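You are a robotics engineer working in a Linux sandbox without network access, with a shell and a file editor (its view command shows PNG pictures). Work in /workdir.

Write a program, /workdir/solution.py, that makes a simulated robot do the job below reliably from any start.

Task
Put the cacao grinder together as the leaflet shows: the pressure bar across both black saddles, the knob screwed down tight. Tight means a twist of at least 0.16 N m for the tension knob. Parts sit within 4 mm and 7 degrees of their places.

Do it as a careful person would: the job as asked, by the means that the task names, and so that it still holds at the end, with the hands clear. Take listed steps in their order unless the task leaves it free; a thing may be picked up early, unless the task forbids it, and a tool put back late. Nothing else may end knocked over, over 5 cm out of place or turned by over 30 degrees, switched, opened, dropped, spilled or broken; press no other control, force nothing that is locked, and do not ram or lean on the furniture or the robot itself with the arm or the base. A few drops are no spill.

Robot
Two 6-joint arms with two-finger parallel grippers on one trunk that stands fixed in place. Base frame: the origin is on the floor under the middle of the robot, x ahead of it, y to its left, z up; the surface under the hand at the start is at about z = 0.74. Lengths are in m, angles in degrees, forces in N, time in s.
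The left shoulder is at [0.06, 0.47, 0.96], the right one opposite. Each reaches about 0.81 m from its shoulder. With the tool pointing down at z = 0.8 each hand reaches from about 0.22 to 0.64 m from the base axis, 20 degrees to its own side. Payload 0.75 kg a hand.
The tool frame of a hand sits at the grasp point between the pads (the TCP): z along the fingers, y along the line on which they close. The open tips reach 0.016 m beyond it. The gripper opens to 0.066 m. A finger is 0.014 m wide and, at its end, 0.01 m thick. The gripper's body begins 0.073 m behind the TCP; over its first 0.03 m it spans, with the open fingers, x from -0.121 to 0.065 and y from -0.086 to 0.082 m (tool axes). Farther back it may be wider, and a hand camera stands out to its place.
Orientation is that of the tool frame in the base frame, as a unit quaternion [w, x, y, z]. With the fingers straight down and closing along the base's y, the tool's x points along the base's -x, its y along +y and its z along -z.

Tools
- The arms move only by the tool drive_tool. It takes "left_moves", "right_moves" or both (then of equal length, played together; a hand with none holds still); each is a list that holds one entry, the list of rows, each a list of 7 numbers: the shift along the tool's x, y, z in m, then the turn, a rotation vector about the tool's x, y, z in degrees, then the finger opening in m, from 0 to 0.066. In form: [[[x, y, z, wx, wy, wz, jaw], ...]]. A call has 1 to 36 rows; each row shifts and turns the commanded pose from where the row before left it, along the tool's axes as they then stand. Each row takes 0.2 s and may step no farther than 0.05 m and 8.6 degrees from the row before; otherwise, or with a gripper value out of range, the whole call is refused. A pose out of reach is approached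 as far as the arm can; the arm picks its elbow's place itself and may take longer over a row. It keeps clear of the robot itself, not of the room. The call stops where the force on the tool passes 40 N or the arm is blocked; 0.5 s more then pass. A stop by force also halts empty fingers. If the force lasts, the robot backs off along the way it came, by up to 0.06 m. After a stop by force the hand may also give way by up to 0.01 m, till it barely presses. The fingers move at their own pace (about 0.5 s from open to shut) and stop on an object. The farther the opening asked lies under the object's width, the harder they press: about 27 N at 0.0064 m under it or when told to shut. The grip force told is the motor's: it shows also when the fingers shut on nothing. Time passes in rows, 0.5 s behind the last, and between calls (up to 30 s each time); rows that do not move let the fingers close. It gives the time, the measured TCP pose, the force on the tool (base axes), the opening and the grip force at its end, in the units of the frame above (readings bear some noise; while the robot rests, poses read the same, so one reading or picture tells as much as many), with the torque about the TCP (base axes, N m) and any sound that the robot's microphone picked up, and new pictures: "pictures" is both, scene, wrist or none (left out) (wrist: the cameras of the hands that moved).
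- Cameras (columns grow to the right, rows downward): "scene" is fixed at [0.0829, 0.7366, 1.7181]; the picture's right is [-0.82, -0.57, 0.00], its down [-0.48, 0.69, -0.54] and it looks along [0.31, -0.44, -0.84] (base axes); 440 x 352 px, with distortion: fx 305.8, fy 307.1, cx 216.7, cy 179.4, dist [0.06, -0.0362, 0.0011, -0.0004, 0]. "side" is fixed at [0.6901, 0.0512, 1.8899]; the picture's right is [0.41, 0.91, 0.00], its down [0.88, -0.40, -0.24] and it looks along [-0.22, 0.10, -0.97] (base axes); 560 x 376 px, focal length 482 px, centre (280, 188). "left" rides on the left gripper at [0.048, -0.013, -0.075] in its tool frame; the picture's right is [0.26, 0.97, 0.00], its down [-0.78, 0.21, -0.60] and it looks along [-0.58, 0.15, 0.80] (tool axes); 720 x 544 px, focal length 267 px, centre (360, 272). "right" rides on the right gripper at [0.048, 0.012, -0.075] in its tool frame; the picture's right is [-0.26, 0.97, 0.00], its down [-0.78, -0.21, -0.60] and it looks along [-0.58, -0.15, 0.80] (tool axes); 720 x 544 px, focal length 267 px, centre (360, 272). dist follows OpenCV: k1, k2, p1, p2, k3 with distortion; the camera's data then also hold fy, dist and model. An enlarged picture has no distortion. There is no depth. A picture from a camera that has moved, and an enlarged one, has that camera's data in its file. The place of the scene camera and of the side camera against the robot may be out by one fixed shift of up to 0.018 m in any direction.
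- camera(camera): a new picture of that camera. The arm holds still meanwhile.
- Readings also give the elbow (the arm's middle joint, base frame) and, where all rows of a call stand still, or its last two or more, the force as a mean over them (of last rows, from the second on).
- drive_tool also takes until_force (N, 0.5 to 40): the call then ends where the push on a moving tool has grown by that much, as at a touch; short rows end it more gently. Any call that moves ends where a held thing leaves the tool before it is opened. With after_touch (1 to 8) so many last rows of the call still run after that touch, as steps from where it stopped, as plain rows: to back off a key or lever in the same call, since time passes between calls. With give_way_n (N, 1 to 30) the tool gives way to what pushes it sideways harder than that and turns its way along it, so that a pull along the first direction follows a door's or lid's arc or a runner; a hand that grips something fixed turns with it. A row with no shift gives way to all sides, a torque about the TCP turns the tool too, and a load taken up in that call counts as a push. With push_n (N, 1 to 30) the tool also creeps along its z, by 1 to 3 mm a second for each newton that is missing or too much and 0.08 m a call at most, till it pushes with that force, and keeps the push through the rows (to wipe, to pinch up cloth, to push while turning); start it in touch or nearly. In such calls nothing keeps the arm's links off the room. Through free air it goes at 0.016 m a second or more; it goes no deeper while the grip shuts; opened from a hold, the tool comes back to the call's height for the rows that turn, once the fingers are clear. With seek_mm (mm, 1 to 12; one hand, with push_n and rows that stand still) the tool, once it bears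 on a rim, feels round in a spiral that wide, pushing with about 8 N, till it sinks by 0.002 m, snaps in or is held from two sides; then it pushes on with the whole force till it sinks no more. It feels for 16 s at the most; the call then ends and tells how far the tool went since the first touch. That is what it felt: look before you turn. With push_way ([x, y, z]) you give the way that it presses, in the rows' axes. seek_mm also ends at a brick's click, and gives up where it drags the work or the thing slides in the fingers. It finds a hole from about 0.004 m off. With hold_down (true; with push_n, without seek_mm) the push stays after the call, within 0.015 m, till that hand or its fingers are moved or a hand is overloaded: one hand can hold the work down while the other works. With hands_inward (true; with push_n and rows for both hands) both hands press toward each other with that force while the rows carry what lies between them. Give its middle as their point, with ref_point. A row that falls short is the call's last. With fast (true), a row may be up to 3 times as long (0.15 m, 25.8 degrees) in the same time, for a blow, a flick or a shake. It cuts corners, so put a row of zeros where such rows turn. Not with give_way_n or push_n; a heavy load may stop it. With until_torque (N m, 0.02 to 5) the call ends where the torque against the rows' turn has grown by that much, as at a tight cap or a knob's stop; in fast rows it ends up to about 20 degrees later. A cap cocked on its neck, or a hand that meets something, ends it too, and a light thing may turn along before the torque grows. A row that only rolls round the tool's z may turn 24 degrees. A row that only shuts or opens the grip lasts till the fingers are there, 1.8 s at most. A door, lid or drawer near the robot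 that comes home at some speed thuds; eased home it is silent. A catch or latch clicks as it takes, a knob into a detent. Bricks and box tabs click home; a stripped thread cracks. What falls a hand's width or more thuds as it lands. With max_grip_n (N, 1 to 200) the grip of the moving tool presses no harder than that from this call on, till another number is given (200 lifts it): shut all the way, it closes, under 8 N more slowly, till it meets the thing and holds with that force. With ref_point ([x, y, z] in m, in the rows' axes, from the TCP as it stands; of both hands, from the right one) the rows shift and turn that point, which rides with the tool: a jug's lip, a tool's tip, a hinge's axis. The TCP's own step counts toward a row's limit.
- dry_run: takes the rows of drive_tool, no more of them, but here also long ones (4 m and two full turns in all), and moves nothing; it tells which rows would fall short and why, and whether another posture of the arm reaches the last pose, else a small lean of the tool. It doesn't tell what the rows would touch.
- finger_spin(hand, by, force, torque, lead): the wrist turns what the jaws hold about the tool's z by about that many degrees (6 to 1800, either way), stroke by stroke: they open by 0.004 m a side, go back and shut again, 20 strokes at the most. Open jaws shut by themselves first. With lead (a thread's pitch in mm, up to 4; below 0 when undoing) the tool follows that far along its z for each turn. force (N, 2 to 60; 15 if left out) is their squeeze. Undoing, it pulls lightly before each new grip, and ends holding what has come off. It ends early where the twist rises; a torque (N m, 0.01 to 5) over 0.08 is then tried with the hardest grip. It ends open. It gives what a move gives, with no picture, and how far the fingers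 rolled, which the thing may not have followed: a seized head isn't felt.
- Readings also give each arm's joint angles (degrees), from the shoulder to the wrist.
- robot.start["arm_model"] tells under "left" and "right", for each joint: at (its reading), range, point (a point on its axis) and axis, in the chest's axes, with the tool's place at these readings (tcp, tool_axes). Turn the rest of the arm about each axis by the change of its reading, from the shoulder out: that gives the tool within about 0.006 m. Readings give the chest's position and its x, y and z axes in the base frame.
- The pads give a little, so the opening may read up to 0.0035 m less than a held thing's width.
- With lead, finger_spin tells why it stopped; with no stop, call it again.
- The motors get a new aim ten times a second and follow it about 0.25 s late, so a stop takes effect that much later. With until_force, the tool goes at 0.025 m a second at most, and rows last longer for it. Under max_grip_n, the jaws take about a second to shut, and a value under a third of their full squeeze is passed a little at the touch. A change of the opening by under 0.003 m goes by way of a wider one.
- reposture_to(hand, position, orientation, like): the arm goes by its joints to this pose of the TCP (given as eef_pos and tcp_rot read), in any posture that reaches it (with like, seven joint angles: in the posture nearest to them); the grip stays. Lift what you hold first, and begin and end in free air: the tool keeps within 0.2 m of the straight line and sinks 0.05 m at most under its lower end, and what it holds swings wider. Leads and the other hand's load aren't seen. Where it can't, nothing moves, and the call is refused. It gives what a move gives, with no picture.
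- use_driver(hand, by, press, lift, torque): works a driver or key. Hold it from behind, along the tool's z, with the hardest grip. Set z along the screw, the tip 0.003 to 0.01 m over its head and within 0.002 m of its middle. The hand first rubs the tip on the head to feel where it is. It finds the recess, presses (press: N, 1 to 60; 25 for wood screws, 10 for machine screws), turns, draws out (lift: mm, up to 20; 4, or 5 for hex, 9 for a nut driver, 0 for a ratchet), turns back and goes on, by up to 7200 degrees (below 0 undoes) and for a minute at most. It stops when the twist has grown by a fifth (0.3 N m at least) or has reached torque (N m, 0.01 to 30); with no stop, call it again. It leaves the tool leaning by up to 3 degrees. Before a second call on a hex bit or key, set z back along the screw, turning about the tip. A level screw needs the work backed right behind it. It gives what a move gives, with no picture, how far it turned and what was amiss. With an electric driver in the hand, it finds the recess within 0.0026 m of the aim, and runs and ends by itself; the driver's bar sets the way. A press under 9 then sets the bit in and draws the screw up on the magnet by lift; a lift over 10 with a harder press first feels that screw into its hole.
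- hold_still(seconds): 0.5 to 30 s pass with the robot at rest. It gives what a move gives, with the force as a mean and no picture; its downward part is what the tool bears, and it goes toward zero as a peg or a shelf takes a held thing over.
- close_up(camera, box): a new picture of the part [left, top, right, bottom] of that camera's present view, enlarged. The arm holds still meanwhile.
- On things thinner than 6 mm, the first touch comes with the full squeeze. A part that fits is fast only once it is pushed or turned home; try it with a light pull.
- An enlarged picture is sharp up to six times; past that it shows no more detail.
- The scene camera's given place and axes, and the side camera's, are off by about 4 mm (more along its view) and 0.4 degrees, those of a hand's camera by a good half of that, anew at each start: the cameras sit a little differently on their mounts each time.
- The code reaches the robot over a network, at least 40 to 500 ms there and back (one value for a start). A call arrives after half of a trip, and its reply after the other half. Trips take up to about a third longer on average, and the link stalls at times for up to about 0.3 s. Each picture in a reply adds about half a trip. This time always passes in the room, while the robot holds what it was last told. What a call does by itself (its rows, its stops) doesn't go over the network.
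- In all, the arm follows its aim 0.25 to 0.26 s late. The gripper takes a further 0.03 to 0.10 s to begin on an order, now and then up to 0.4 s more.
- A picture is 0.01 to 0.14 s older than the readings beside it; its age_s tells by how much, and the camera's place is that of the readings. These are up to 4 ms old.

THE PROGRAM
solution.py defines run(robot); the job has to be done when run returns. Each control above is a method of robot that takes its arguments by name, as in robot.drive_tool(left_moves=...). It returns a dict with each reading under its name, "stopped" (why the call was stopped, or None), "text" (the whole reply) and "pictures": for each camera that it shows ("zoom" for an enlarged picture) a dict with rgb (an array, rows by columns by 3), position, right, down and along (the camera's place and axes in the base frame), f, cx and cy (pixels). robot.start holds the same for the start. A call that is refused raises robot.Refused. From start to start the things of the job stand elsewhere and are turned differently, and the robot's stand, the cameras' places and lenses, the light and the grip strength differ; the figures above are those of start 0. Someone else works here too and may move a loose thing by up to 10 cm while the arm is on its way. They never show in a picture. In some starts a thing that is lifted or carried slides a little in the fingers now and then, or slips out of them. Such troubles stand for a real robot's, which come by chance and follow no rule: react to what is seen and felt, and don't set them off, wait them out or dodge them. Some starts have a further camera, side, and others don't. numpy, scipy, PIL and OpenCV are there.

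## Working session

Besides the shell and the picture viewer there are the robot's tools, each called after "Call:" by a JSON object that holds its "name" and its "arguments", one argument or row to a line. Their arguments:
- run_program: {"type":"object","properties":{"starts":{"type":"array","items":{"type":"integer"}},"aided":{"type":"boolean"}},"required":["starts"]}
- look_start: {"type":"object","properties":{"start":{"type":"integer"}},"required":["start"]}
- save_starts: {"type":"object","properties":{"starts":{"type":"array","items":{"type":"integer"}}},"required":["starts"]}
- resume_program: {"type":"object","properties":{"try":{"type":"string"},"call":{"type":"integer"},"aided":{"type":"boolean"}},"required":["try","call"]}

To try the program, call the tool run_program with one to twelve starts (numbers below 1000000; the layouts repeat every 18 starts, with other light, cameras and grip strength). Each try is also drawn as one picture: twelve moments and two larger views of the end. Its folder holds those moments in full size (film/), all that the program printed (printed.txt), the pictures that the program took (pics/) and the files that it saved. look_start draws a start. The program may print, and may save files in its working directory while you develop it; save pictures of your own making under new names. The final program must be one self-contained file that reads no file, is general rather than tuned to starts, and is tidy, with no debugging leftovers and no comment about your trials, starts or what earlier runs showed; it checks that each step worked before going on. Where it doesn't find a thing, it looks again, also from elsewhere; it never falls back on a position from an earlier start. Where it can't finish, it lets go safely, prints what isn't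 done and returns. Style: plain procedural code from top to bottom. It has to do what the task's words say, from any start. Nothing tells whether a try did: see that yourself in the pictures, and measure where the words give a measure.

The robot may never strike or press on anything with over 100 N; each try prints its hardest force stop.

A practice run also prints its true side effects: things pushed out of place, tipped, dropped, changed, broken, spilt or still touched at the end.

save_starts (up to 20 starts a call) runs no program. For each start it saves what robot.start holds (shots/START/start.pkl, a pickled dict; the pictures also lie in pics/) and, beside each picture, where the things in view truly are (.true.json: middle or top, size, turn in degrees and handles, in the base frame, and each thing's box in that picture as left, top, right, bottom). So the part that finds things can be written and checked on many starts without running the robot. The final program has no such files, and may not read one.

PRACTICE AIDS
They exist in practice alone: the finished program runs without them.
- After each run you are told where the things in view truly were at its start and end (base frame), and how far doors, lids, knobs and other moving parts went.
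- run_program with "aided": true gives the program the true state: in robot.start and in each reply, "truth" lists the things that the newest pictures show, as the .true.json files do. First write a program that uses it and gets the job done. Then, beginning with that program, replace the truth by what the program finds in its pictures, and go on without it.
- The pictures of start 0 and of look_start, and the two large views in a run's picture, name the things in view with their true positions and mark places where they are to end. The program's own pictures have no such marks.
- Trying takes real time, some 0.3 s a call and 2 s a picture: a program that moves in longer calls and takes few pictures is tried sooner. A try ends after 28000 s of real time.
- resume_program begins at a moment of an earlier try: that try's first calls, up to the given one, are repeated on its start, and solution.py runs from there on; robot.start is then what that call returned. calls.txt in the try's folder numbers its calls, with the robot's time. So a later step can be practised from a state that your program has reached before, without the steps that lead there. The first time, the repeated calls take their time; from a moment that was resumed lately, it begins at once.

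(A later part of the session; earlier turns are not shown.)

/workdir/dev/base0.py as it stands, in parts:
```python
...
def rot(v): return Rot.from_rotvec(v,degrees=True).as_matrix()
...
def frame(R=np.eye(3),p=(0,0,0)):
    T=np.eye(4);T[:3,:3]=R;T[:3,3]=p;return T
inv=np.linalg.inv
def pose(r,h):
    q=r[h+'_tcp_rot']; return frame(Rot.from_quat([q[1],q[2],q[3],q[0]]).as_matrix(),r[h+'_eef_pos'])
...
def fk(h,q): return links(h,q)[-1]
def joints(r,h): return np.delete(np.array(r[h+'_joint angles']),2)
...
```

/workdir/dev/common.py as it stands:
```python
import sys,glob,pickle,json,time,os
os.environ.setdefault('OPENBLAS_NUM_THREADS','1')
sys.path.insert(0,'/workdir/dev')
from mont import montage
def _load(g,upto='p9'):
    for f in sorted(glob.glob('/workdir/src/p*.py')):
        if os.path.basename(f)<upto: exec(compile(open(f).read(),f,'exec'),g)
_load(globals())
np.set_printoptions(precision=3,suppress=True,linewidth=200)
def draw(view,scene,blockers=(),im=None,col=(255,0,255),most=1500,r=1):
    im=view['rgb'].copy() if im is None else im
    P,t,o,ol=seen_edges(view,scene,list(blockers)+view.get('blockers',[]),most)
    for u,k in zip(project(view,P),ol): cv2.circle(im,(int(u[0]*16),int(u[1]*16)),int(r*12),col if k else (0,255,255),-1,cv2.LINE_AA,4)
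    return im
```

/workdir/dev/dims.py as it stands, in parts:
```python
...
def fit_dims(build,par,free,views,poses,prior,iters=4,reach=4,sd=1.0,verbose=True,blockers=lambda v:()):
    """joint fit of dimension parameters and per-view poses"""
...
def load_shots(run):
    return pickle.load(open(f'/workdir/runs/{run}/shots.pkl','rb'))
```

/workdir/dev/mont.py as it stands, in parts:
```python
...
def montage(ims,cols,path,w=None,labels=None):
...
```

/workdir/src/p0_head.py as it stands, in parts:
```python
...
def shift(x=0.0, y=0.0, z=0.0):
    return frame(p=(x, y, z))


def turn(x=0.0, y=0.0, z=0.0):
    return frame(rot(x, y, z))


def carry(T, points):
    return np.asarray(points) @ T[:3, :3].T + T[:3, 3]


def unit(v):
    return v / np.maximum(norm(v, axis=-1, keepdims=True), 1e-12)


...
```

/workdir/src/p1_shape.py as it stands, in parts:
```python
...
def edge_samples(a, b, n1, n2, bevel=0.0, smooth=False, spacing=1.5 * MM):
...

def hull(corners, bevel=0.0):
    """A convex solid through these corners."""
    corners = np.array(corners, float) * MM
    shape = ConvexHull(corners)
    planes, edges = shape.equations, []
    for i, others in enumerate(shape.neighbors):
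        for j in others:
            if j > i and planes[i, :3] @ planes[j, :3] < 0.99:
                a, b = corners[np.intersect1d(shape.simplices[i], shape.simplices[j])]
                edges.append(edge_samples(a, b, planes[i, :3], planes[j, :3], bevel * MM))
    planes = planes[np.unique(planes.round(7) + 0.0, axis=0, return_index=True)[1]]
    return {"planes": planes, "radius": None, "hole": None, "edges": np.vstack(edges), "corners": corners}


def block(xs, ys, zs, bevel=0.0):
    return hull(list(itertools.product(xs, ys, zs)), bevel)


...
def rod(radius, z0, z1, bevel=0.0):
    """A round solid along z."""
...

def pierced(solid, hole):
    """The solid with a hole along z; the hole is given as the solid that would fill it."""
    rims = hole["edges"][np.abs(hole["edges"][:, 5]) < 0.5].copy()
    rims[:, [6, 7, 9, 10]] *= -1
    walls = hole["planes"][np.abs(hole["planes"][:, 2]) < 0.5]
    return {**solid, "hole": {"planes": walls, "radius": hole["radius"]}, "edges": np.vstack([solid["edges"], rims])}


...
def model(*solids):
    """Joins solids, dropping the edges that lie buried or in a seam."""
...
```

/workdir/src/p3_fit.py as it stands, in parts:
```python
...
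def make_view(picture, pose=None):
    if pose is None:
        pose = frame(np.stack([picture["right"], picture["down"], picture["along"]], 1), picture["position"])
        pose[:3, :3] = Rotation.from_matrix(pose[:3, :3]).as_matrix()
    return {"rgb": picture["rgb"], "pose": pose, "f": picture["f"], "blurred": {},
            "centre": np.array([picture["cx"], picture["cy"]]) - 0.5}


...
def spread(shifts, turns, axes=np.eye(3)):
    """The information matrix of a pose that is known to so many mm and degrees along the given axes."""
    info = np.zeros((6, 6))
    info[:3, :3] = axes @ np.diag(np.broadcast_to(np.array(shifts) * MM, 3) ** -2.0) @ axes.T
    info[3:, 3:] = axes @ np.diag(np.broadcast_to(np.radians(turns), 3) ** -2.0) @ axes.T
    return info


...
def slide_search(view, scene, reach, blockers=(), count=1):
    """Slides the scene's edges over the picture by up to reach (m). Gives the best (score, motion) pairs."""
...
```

View /workdir/pics/a.png

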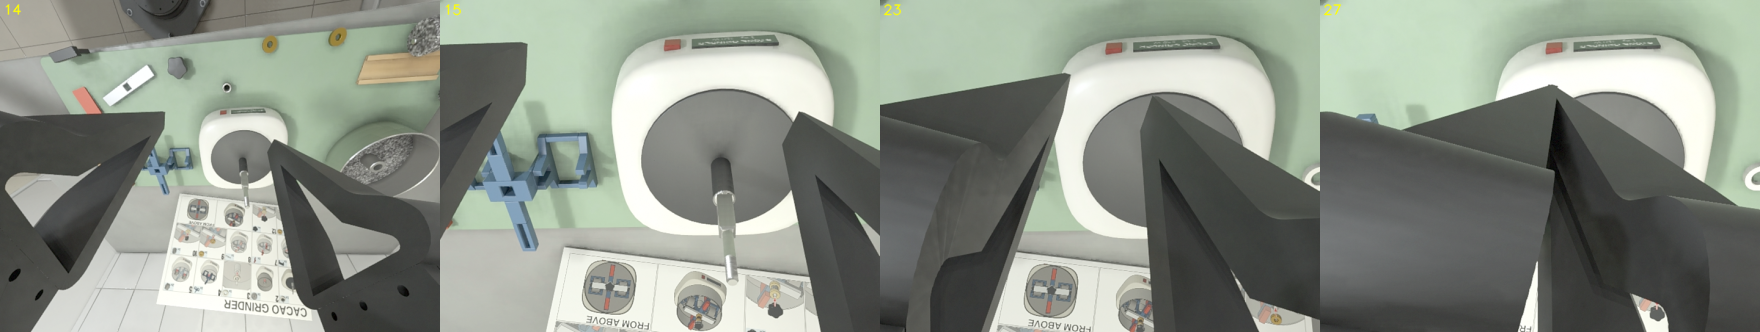

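View /workdir/pics/b.png

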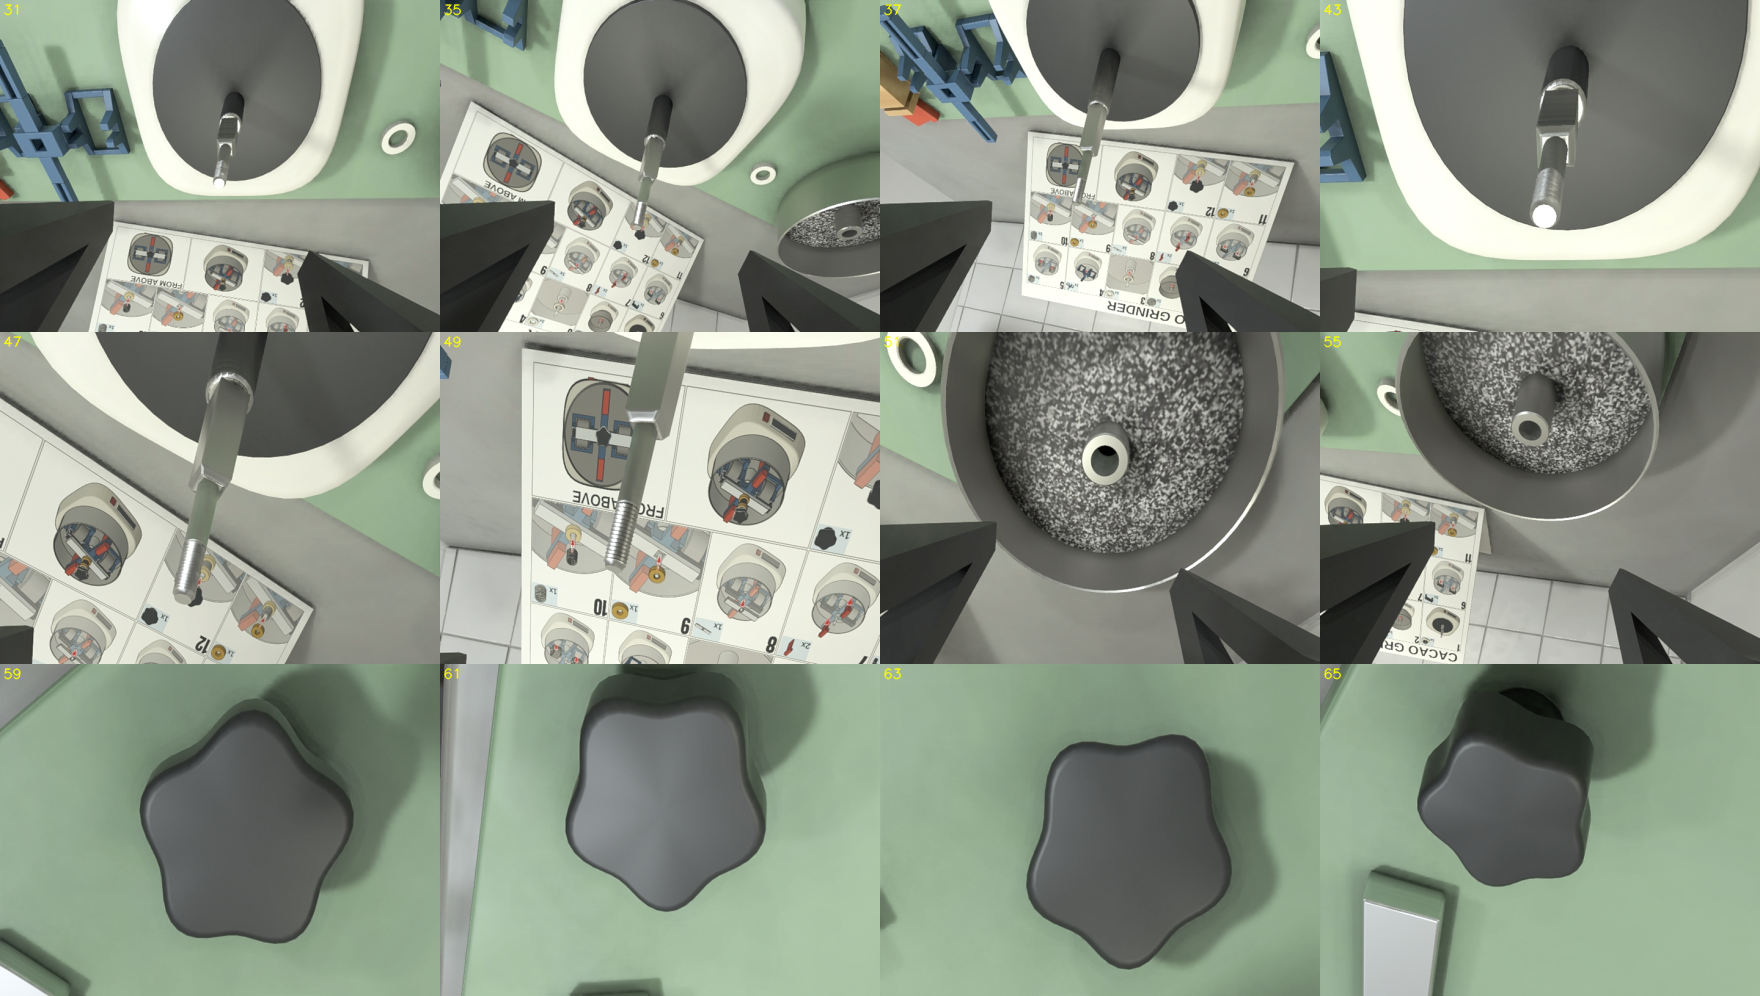

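```bash
cd /workdir/src && python3 - <<'E'
s=open('p1_shape.py').read()
s=s.replace('''def hull(corners, bevel=0.0):
    """A convex solid through these corners."""''','''def hull(corners, bevel=0.0, smooth=False):
    """A convex solid through these corners; a smooth one shows only its outline."""''')
s=s.replace("planes[j, :3] < 0.99:","planes[j, :3] < (0.999999 if smooth else 0.99):")
s=s.replace("planes[j, :3], bevel * MM))","planes[j, :3], bevel * MM, smooth))")
s=s.replace('''def pierced(''','''def star(radius, wave, lobes, z0, z1, bevel):
    """A solid along z with a wavy outline."""
    angle = np.radians(np.arange(0, 360, 3))
    ring = (radius + wave * np.cos(lobes * angle))[:, None] * np.stack([np.cos(angle), np.sin(angle), 0 * angle], 1)
    sides = np.roll(ring, -1, 0) - ring
    outward = unit(np.cross(sides, UP))
    edges = []
    for i, point in enumerate(ring):
        edges.append(edge_samples((point + UP * (z0 + bevel)) * MM, (point + UP * (z1 - bevel)) * MM,
                                  outward[i - 1], outward[i], smooth=True))
        for z, facing in ((z0, -UP), (z1, UP)):
            edges.append([np.r_[(point + sides[i] / 2 + UP * z) * MM, unit(sides[i]), outward[i], facing,
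                                bevel * MM, 0, norm(sides[i]) * MM]])
    corners = np.vstack([ring[::4] + UP * z0, ring[::4] + UP * z1]) * MM
    return {**rod(radius - wave, z0, z1), "edges": np.vstack(edges), "corners": corners}


def pierced(''')
open('p1_shape.py','w').write(s)
E
cat > ../dev/m_rest.py <<'E'
from dims import *
import base0 as b0
def squircle(a,z,n,cnt=40):
    t=np.arange(cnt)*2*np.pi/cnt; c,s=np.cos(t),np.sin(t); r=a/(abs(c)**n+abs(s)**n)**(1/n)
    return np.stack([r*c,r*s,0*t+z],1)
def base(p):
    body=hull(np.vstack([squircle(p['a0'],p['z0'],p['n']),squircle(p['a1'],p['z1'],p['n']),squircle(p['a2'],p['z2'],p['n']),squircle(p['a3'],p['z3'],p['n'])]),smooth=True)
    disc=rod(p['dr'],p['z3'],p['dz'])
    q=p['sq']
    return model(body,disc,rod(p['r1'],p['dz'],p['s1'],p['b1']),block((-q,q),(-q,q),(p['s1'],p['s2']),p['b2']),rod(p['r3'],p['s2'],208,p['b3']))
def drum(p): return model(pierced(rod(95,0,72),rod(p['ri'],0,72)),pierced(rod(p['ri'],0,p['fl']),rod(p['hr'],0,p['fl'])),pierced(rod(p['tr'],p['fl'],p['th'],p['b']),rod(p['hr'],p['fl'],p['th'])))
def ring(p): return model(pierced(rod(16,0,p['h'],p['b']),rod(p['ri'],0,p['h'])))
def seat(p): return model(pierced(rod(13,0,p['h'],p['b']),rod(p['ri'],0,p['h'])))
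def spring(p): return model(pierced(rod(9.2,0,p['h'],p['b']),rod(p['ri'],0,p['h'])))
def knob(p): return model(star(p['r'],p['w'],5,p['z0'],25,p['b']),rod(p['hr'],0,p['z0']))
def bar(p): return model(pierced(block((-68,68),(-p['y'],p['y']),(0,p['h']),p['b']),block((-p['ho'],p['ho']),(-p['ho'],p['ho']),(0,p['h']))))
def saddle(p): return model(block((-p['x'],p['x']),(-p['y'],p['y']),(p['z'],38),p['b']),*[block((s*p['x0'],s*p['x1']),(-p['ly'],p['ly']),(0,p['z']),p['b2']) for s in(1,-1)])
def scraper(p): return model(block((-21,21),(-p['y'],p['y']),(p['z'],78),p['b']),hull([(s*x,k*y,z) for s in(1,-1) for k in(1,-1) for x,y,z in((p['x'],p['t'],p['z']),(p['x'],p['t'],p['cz']),(p['cx'],p['ct'],0))],p['b2']))
def runner(p): return model(rod(26,-p['w'],p['w'],p['b']),rod(p['r'],-p['l'],p['l'],p['b2']))
PAR=dict(base=dict(a0=100,z0=8,a1=99,z1=45,a2=95,z2=62,a3=84,z3=70,n=4,dr=70,dz=72,r1=8,s1=125,s2=170,sq=6,r3=4,b1=1,b2=1,b3=1),
 drum=dict(ri=92,fl=8,hr=8.7,tr=15,th=48,b=1),ring=dict(h=8,b=0.2,ri=9.3),seat=dict(h=8,b=0.2,ri=5.3),spring=dict(h=20,b=1,ri=6.5),
 knob=dict(r=17.8,w=2,z0=13,b=1.5,hr=10),bar=dict(y=11,h=10,b=0.5,ho=7.3),saddle=dict(x=26.5,y=8,z=28,b=0.8,x0=18.5,x1=26.5,ly=4,b2=0.6),
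 scraper=dict(y=7,z=62,b=1,x=17.5,t=2.5,cz=3,cx=15.5,ct=1.5,b2=0.5),runner=dict(w=16.5,b=1.5,r=4,l=26.5,b2=0.8))
def finger(p,jaw,s):
    y=jaw/2
    return hull([(x,s*(y+d),z) for x,d,z in[(p['t0'],p['ti'],p['zt']),(p['t1'],p['ti'],p['zt']),(p['t0'],p['tt'],p['zt']),(p['t1'],p['tt'],p['zt']),(p['x0'],p['gi'],-50),(p['x1'],p['gi'],-50),(p['x0'],p['bt'],-50),(p['x1'],p['bt'],-50)]])
PAR['finger']=dict(t0=-5,t1=5,ti=0,tt=2,zt=16,x0=-26,x1=26,gi=1,bt=20)
def blockers(v):
    return [(model(*[finger(dict(PAR['finger'],t0=-8,t1=8,ti=-3,gi=-3,zt=19,x0=-32,x1=34),66,s) for s in(1,-1)]),v['tool'])]
def getviews(run,ids,corr=None):
    S=load_shots(run); V=[]
    for i in ids:
        v=make_view(S[i][4]); v['tool']=b0.pose(S[i][3],S[i][1]); V.append(v)
        if corr:
            h=S[i][1]; q=b0.joints(S[i][3],h); off,mt=corr[h]
            W=b0.fk(h,q+off)@inv(b0.fk(h,q)); v['pose']=W@v['pose']@shift(*np.array(mt)*MM); v['tool']=W@v['tool']
    return V
C2={'left':([1.3,-0.08,0.2,-2.79,-1.75,0.94],[1.29,-0.24,-1.29]),'right':([0.84,-0.02,-0.07,-1.86,-0.72,2.08],[1.72,1.93,-1.99])}
def lock(V,M,T0,reach,prior,yaws=(0,)):
    out=[]
    for v in V:
        bl=blockers(v); c=carry(T0,M['middle'])
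        H=[shift(*c)@turn(z=a)@shift(*-c)@T0 for a in yaws]
        r=[(sc,mo@T) for T in H for sc,mo in slide_search(v,[(M,T)],reach,bl)]
        if not r: out.append(T0); continue
        T=max(r,key=lambda x:x[0])[1]
        mo,s,_=fit([v],[(M,T)],prior,0.003 if M['reach']<0.05 else 0.006,bl); out.append(mo@T)
    return out
def go(name,sets,free=None,sd=2,reach=12,show=2):
    B=globals()[name]; p=PAR[name]; M=B(p); V=[];P=[]
    for run,ids,corr,T0,yaws in sets:
        v=getviews(run,ids,corr); V+=v; P+=lock(v,M,T0,0.004 if corr else 0.03,spread(3,1) if corr else spread(10,4),yaws)
    print(name); p,P=fit_dims(B,p,free or list(p),V,P,spread(4,2),iters=5,reach=reach,sd=sd,blockers=blockers)
    p,P=fit_dims(B,p,free or list(p),V,P,spread(4,2),iters=3,reach=6,sd=sd,blockers=blockers,verbose=False)
    print('  ',{k:round(float(x),2) for k,x in p.items()}); M=B(p)
    return [draw(v,[(M,T)],blockers(v),most=400,r=1.3) for v,T in zip(V,P)],V,P,p
E
cat > ../dev/t6.py <<'E'
from m_rest import *
a,V,P,p=go('base',[('005_start2',[1,3,5,7,9,11],C2,frame(rot(z=-90),[0.515,0.215,0.754]),(0,)),('007_start8',[30,31,32,33,35,37,39,41,43,45,47],None,frame(rot(z=-92),[0.515,0.321,0.754]),(-3,0,3))],sd=4,reach=16)
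print([np.round(T[:3,3]*1000,1) for T in P[:6]])
b,V,P,p=go('drum',[('005_start2',[13,15,17,19,21,23],C2,shift(0.577,0.451,0.754),(0,)),('007_start8',[51,53,55,57],None,shift(0.57,0.638,0.754),(0,))],sd=4,reach=20)
print([np.round(T[:3,3]*1000,1) for T in P[:6]])
montage([a[0],a[3],a[10],a[16],b[0],b[8]],3,'/workdir/pics/a.png',w=560)
E
cd ../dev; time python3 t6.py
```

```text
base
share [0.66 0.69 0.67 0.73 0.78 0.68 0.81 0.78 0.79 0.71 0.76 0.73 0.75 0.79 0.59 0.61 0.59]
a0=99.70(0.33) z0=7.26(3.71) a1=97.17(0.23) z1=53.37(1.22) a2=95.70(0.12) z2=59.54(0.46) a3=84.17(3.02) z3=69.89(2.54) n=3.69(0.03) dr=71.28(0.13) dz=71.05(0.35) r1=8.59(0.05) s1=124.81(0.95) s2=168.30(0.26) sq=4.35(0.06) r3=3.48(0.03) b1=3.12(1.17) b2=-5.35(0.21) b3=-1.10(0.91)
   {'a0': 100.06, 'z0': 6.97, 'a1': 97.19, 'z1': 55.34, 'a2': 95.84, 'z2': 59.46, 'a3': 84.2, 'z3': 69.91, 'n': 3.68, 'dr': 71.5, 'dz': 70.89, 'r1': 8.74, 's1': 124.26, 's2': 167.99, 'sq': 4.46, 'r3': 3.66, 'b1': 4.64, 'b2': -5.6, 'b3': -1.32}
[array([520. , 210.3, 757.7]), array([518.4, 213.4, 758.3]), array([517.1, 214. , 757.4]), array([518.7, 213.7, 757.5]), array([517.3, 214.5, 757.5]), array([518.2, 212.6, 758.4])]
drum
share [0.78 0.69 0.74 0.84 0.86 0.77 0.85 0.83 0.73 0.88]
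ri=94.97(0.05) fl=5.87(2.42) hr=9.40(0.06) tr=16.15(0.06) th=50.34(0.16) b=2.10(0.50)
   {'ri': 95.02, 'fl': 4.15, 'hr': 9.41, 'tr': 16.14, 'th': 50.2, 'b': 2.1}
[array([579.6, 448.6, 753.5]), array([580. , 448.5, 752.8]), array([579.8, 446.1, 753.3]), array([580.4, 447. , 753.7]), array([582.4, 446.7, 754.3]), array([579.4, 447.1, 753.9])]
real	0m15.974s
user	0m13.514s
sys	0m2.421s
```

View /workdir/pics/a.png

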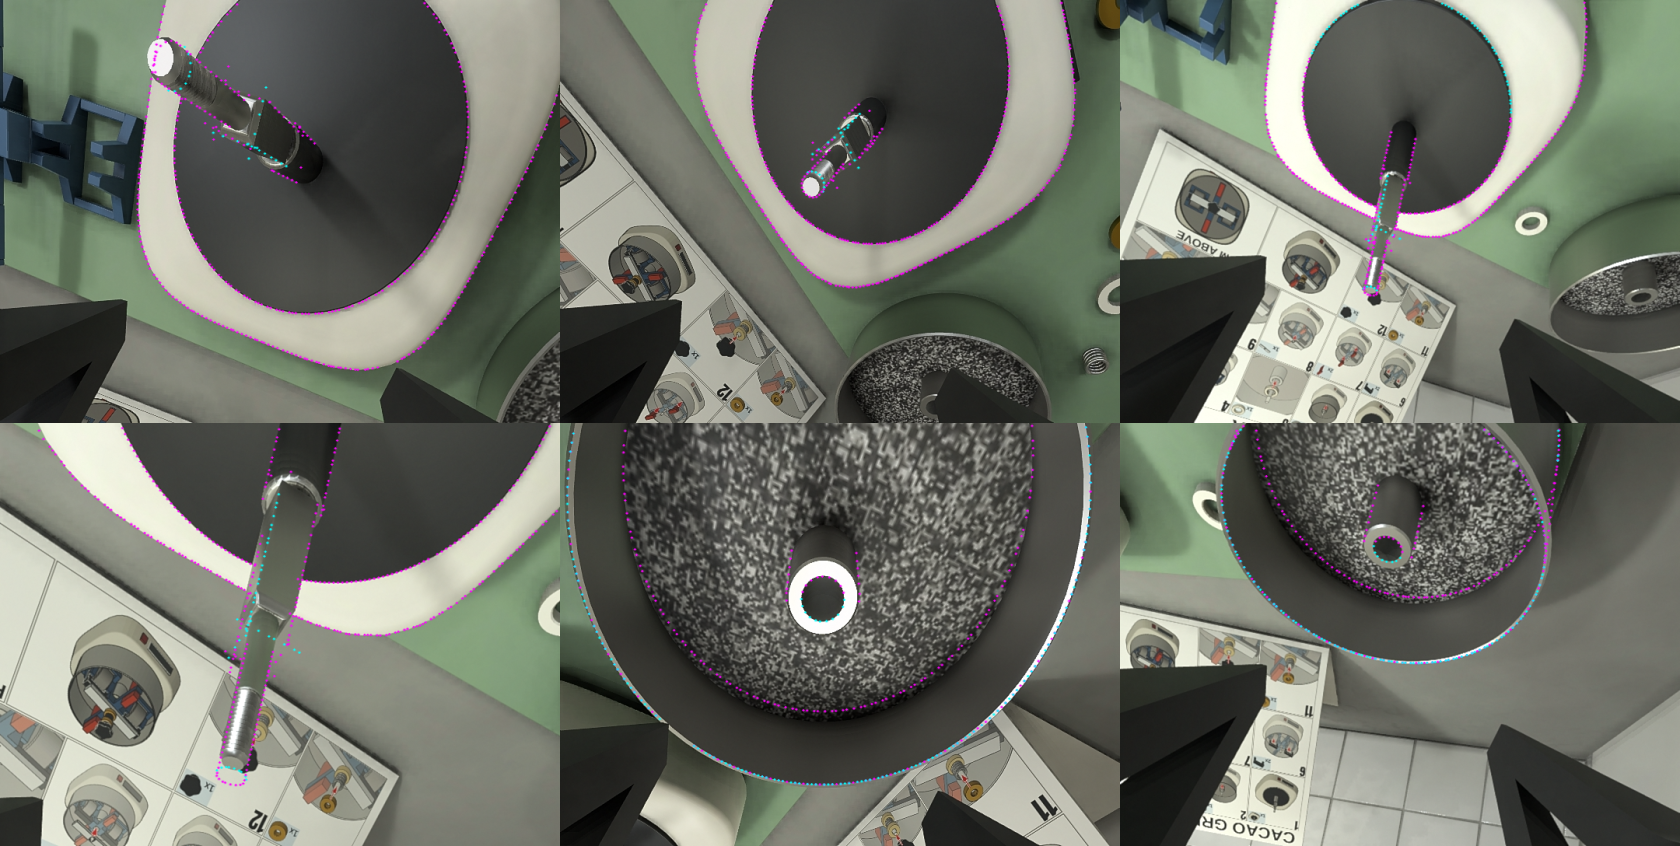

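```bash
cd /workdir; ls; ls src dev runs; wc -l src/*.py dev/*.py
```

```text
dev
ov.py
pics
runs
shots
solution.py
src
start0
tr.py
dev:
__pycache__
base0.py
common.py
dims.py
m_cradle.py
m_rest.py
mont.py
t1.py
t2.py
t3.py
t4.py
t5.py
t6.py

runs:
002_start0
003_start0
003_start1
003_start2
004_start0
005_start12
005_start2
006_start3
007_start8

src:
p0_head.py
p1_shape.py
p3_fit.py
   61 src/p0_head.py
  137 src/p1_shape.py
  191 src/p3_fit.py
   85 dev/base0.py
   14 dev/common.py
   34 dev/dims.py
   23 dev/m_cradle.py
   56 dev/m_rest.py
    9 dev/mont.py
    9 dev/t1.py
   37 dev/t2.py
   14 dev/t3.py
   17 dev/t4.py
    8 dev/t5.py
    6 dev/t6.py
  701 total
```

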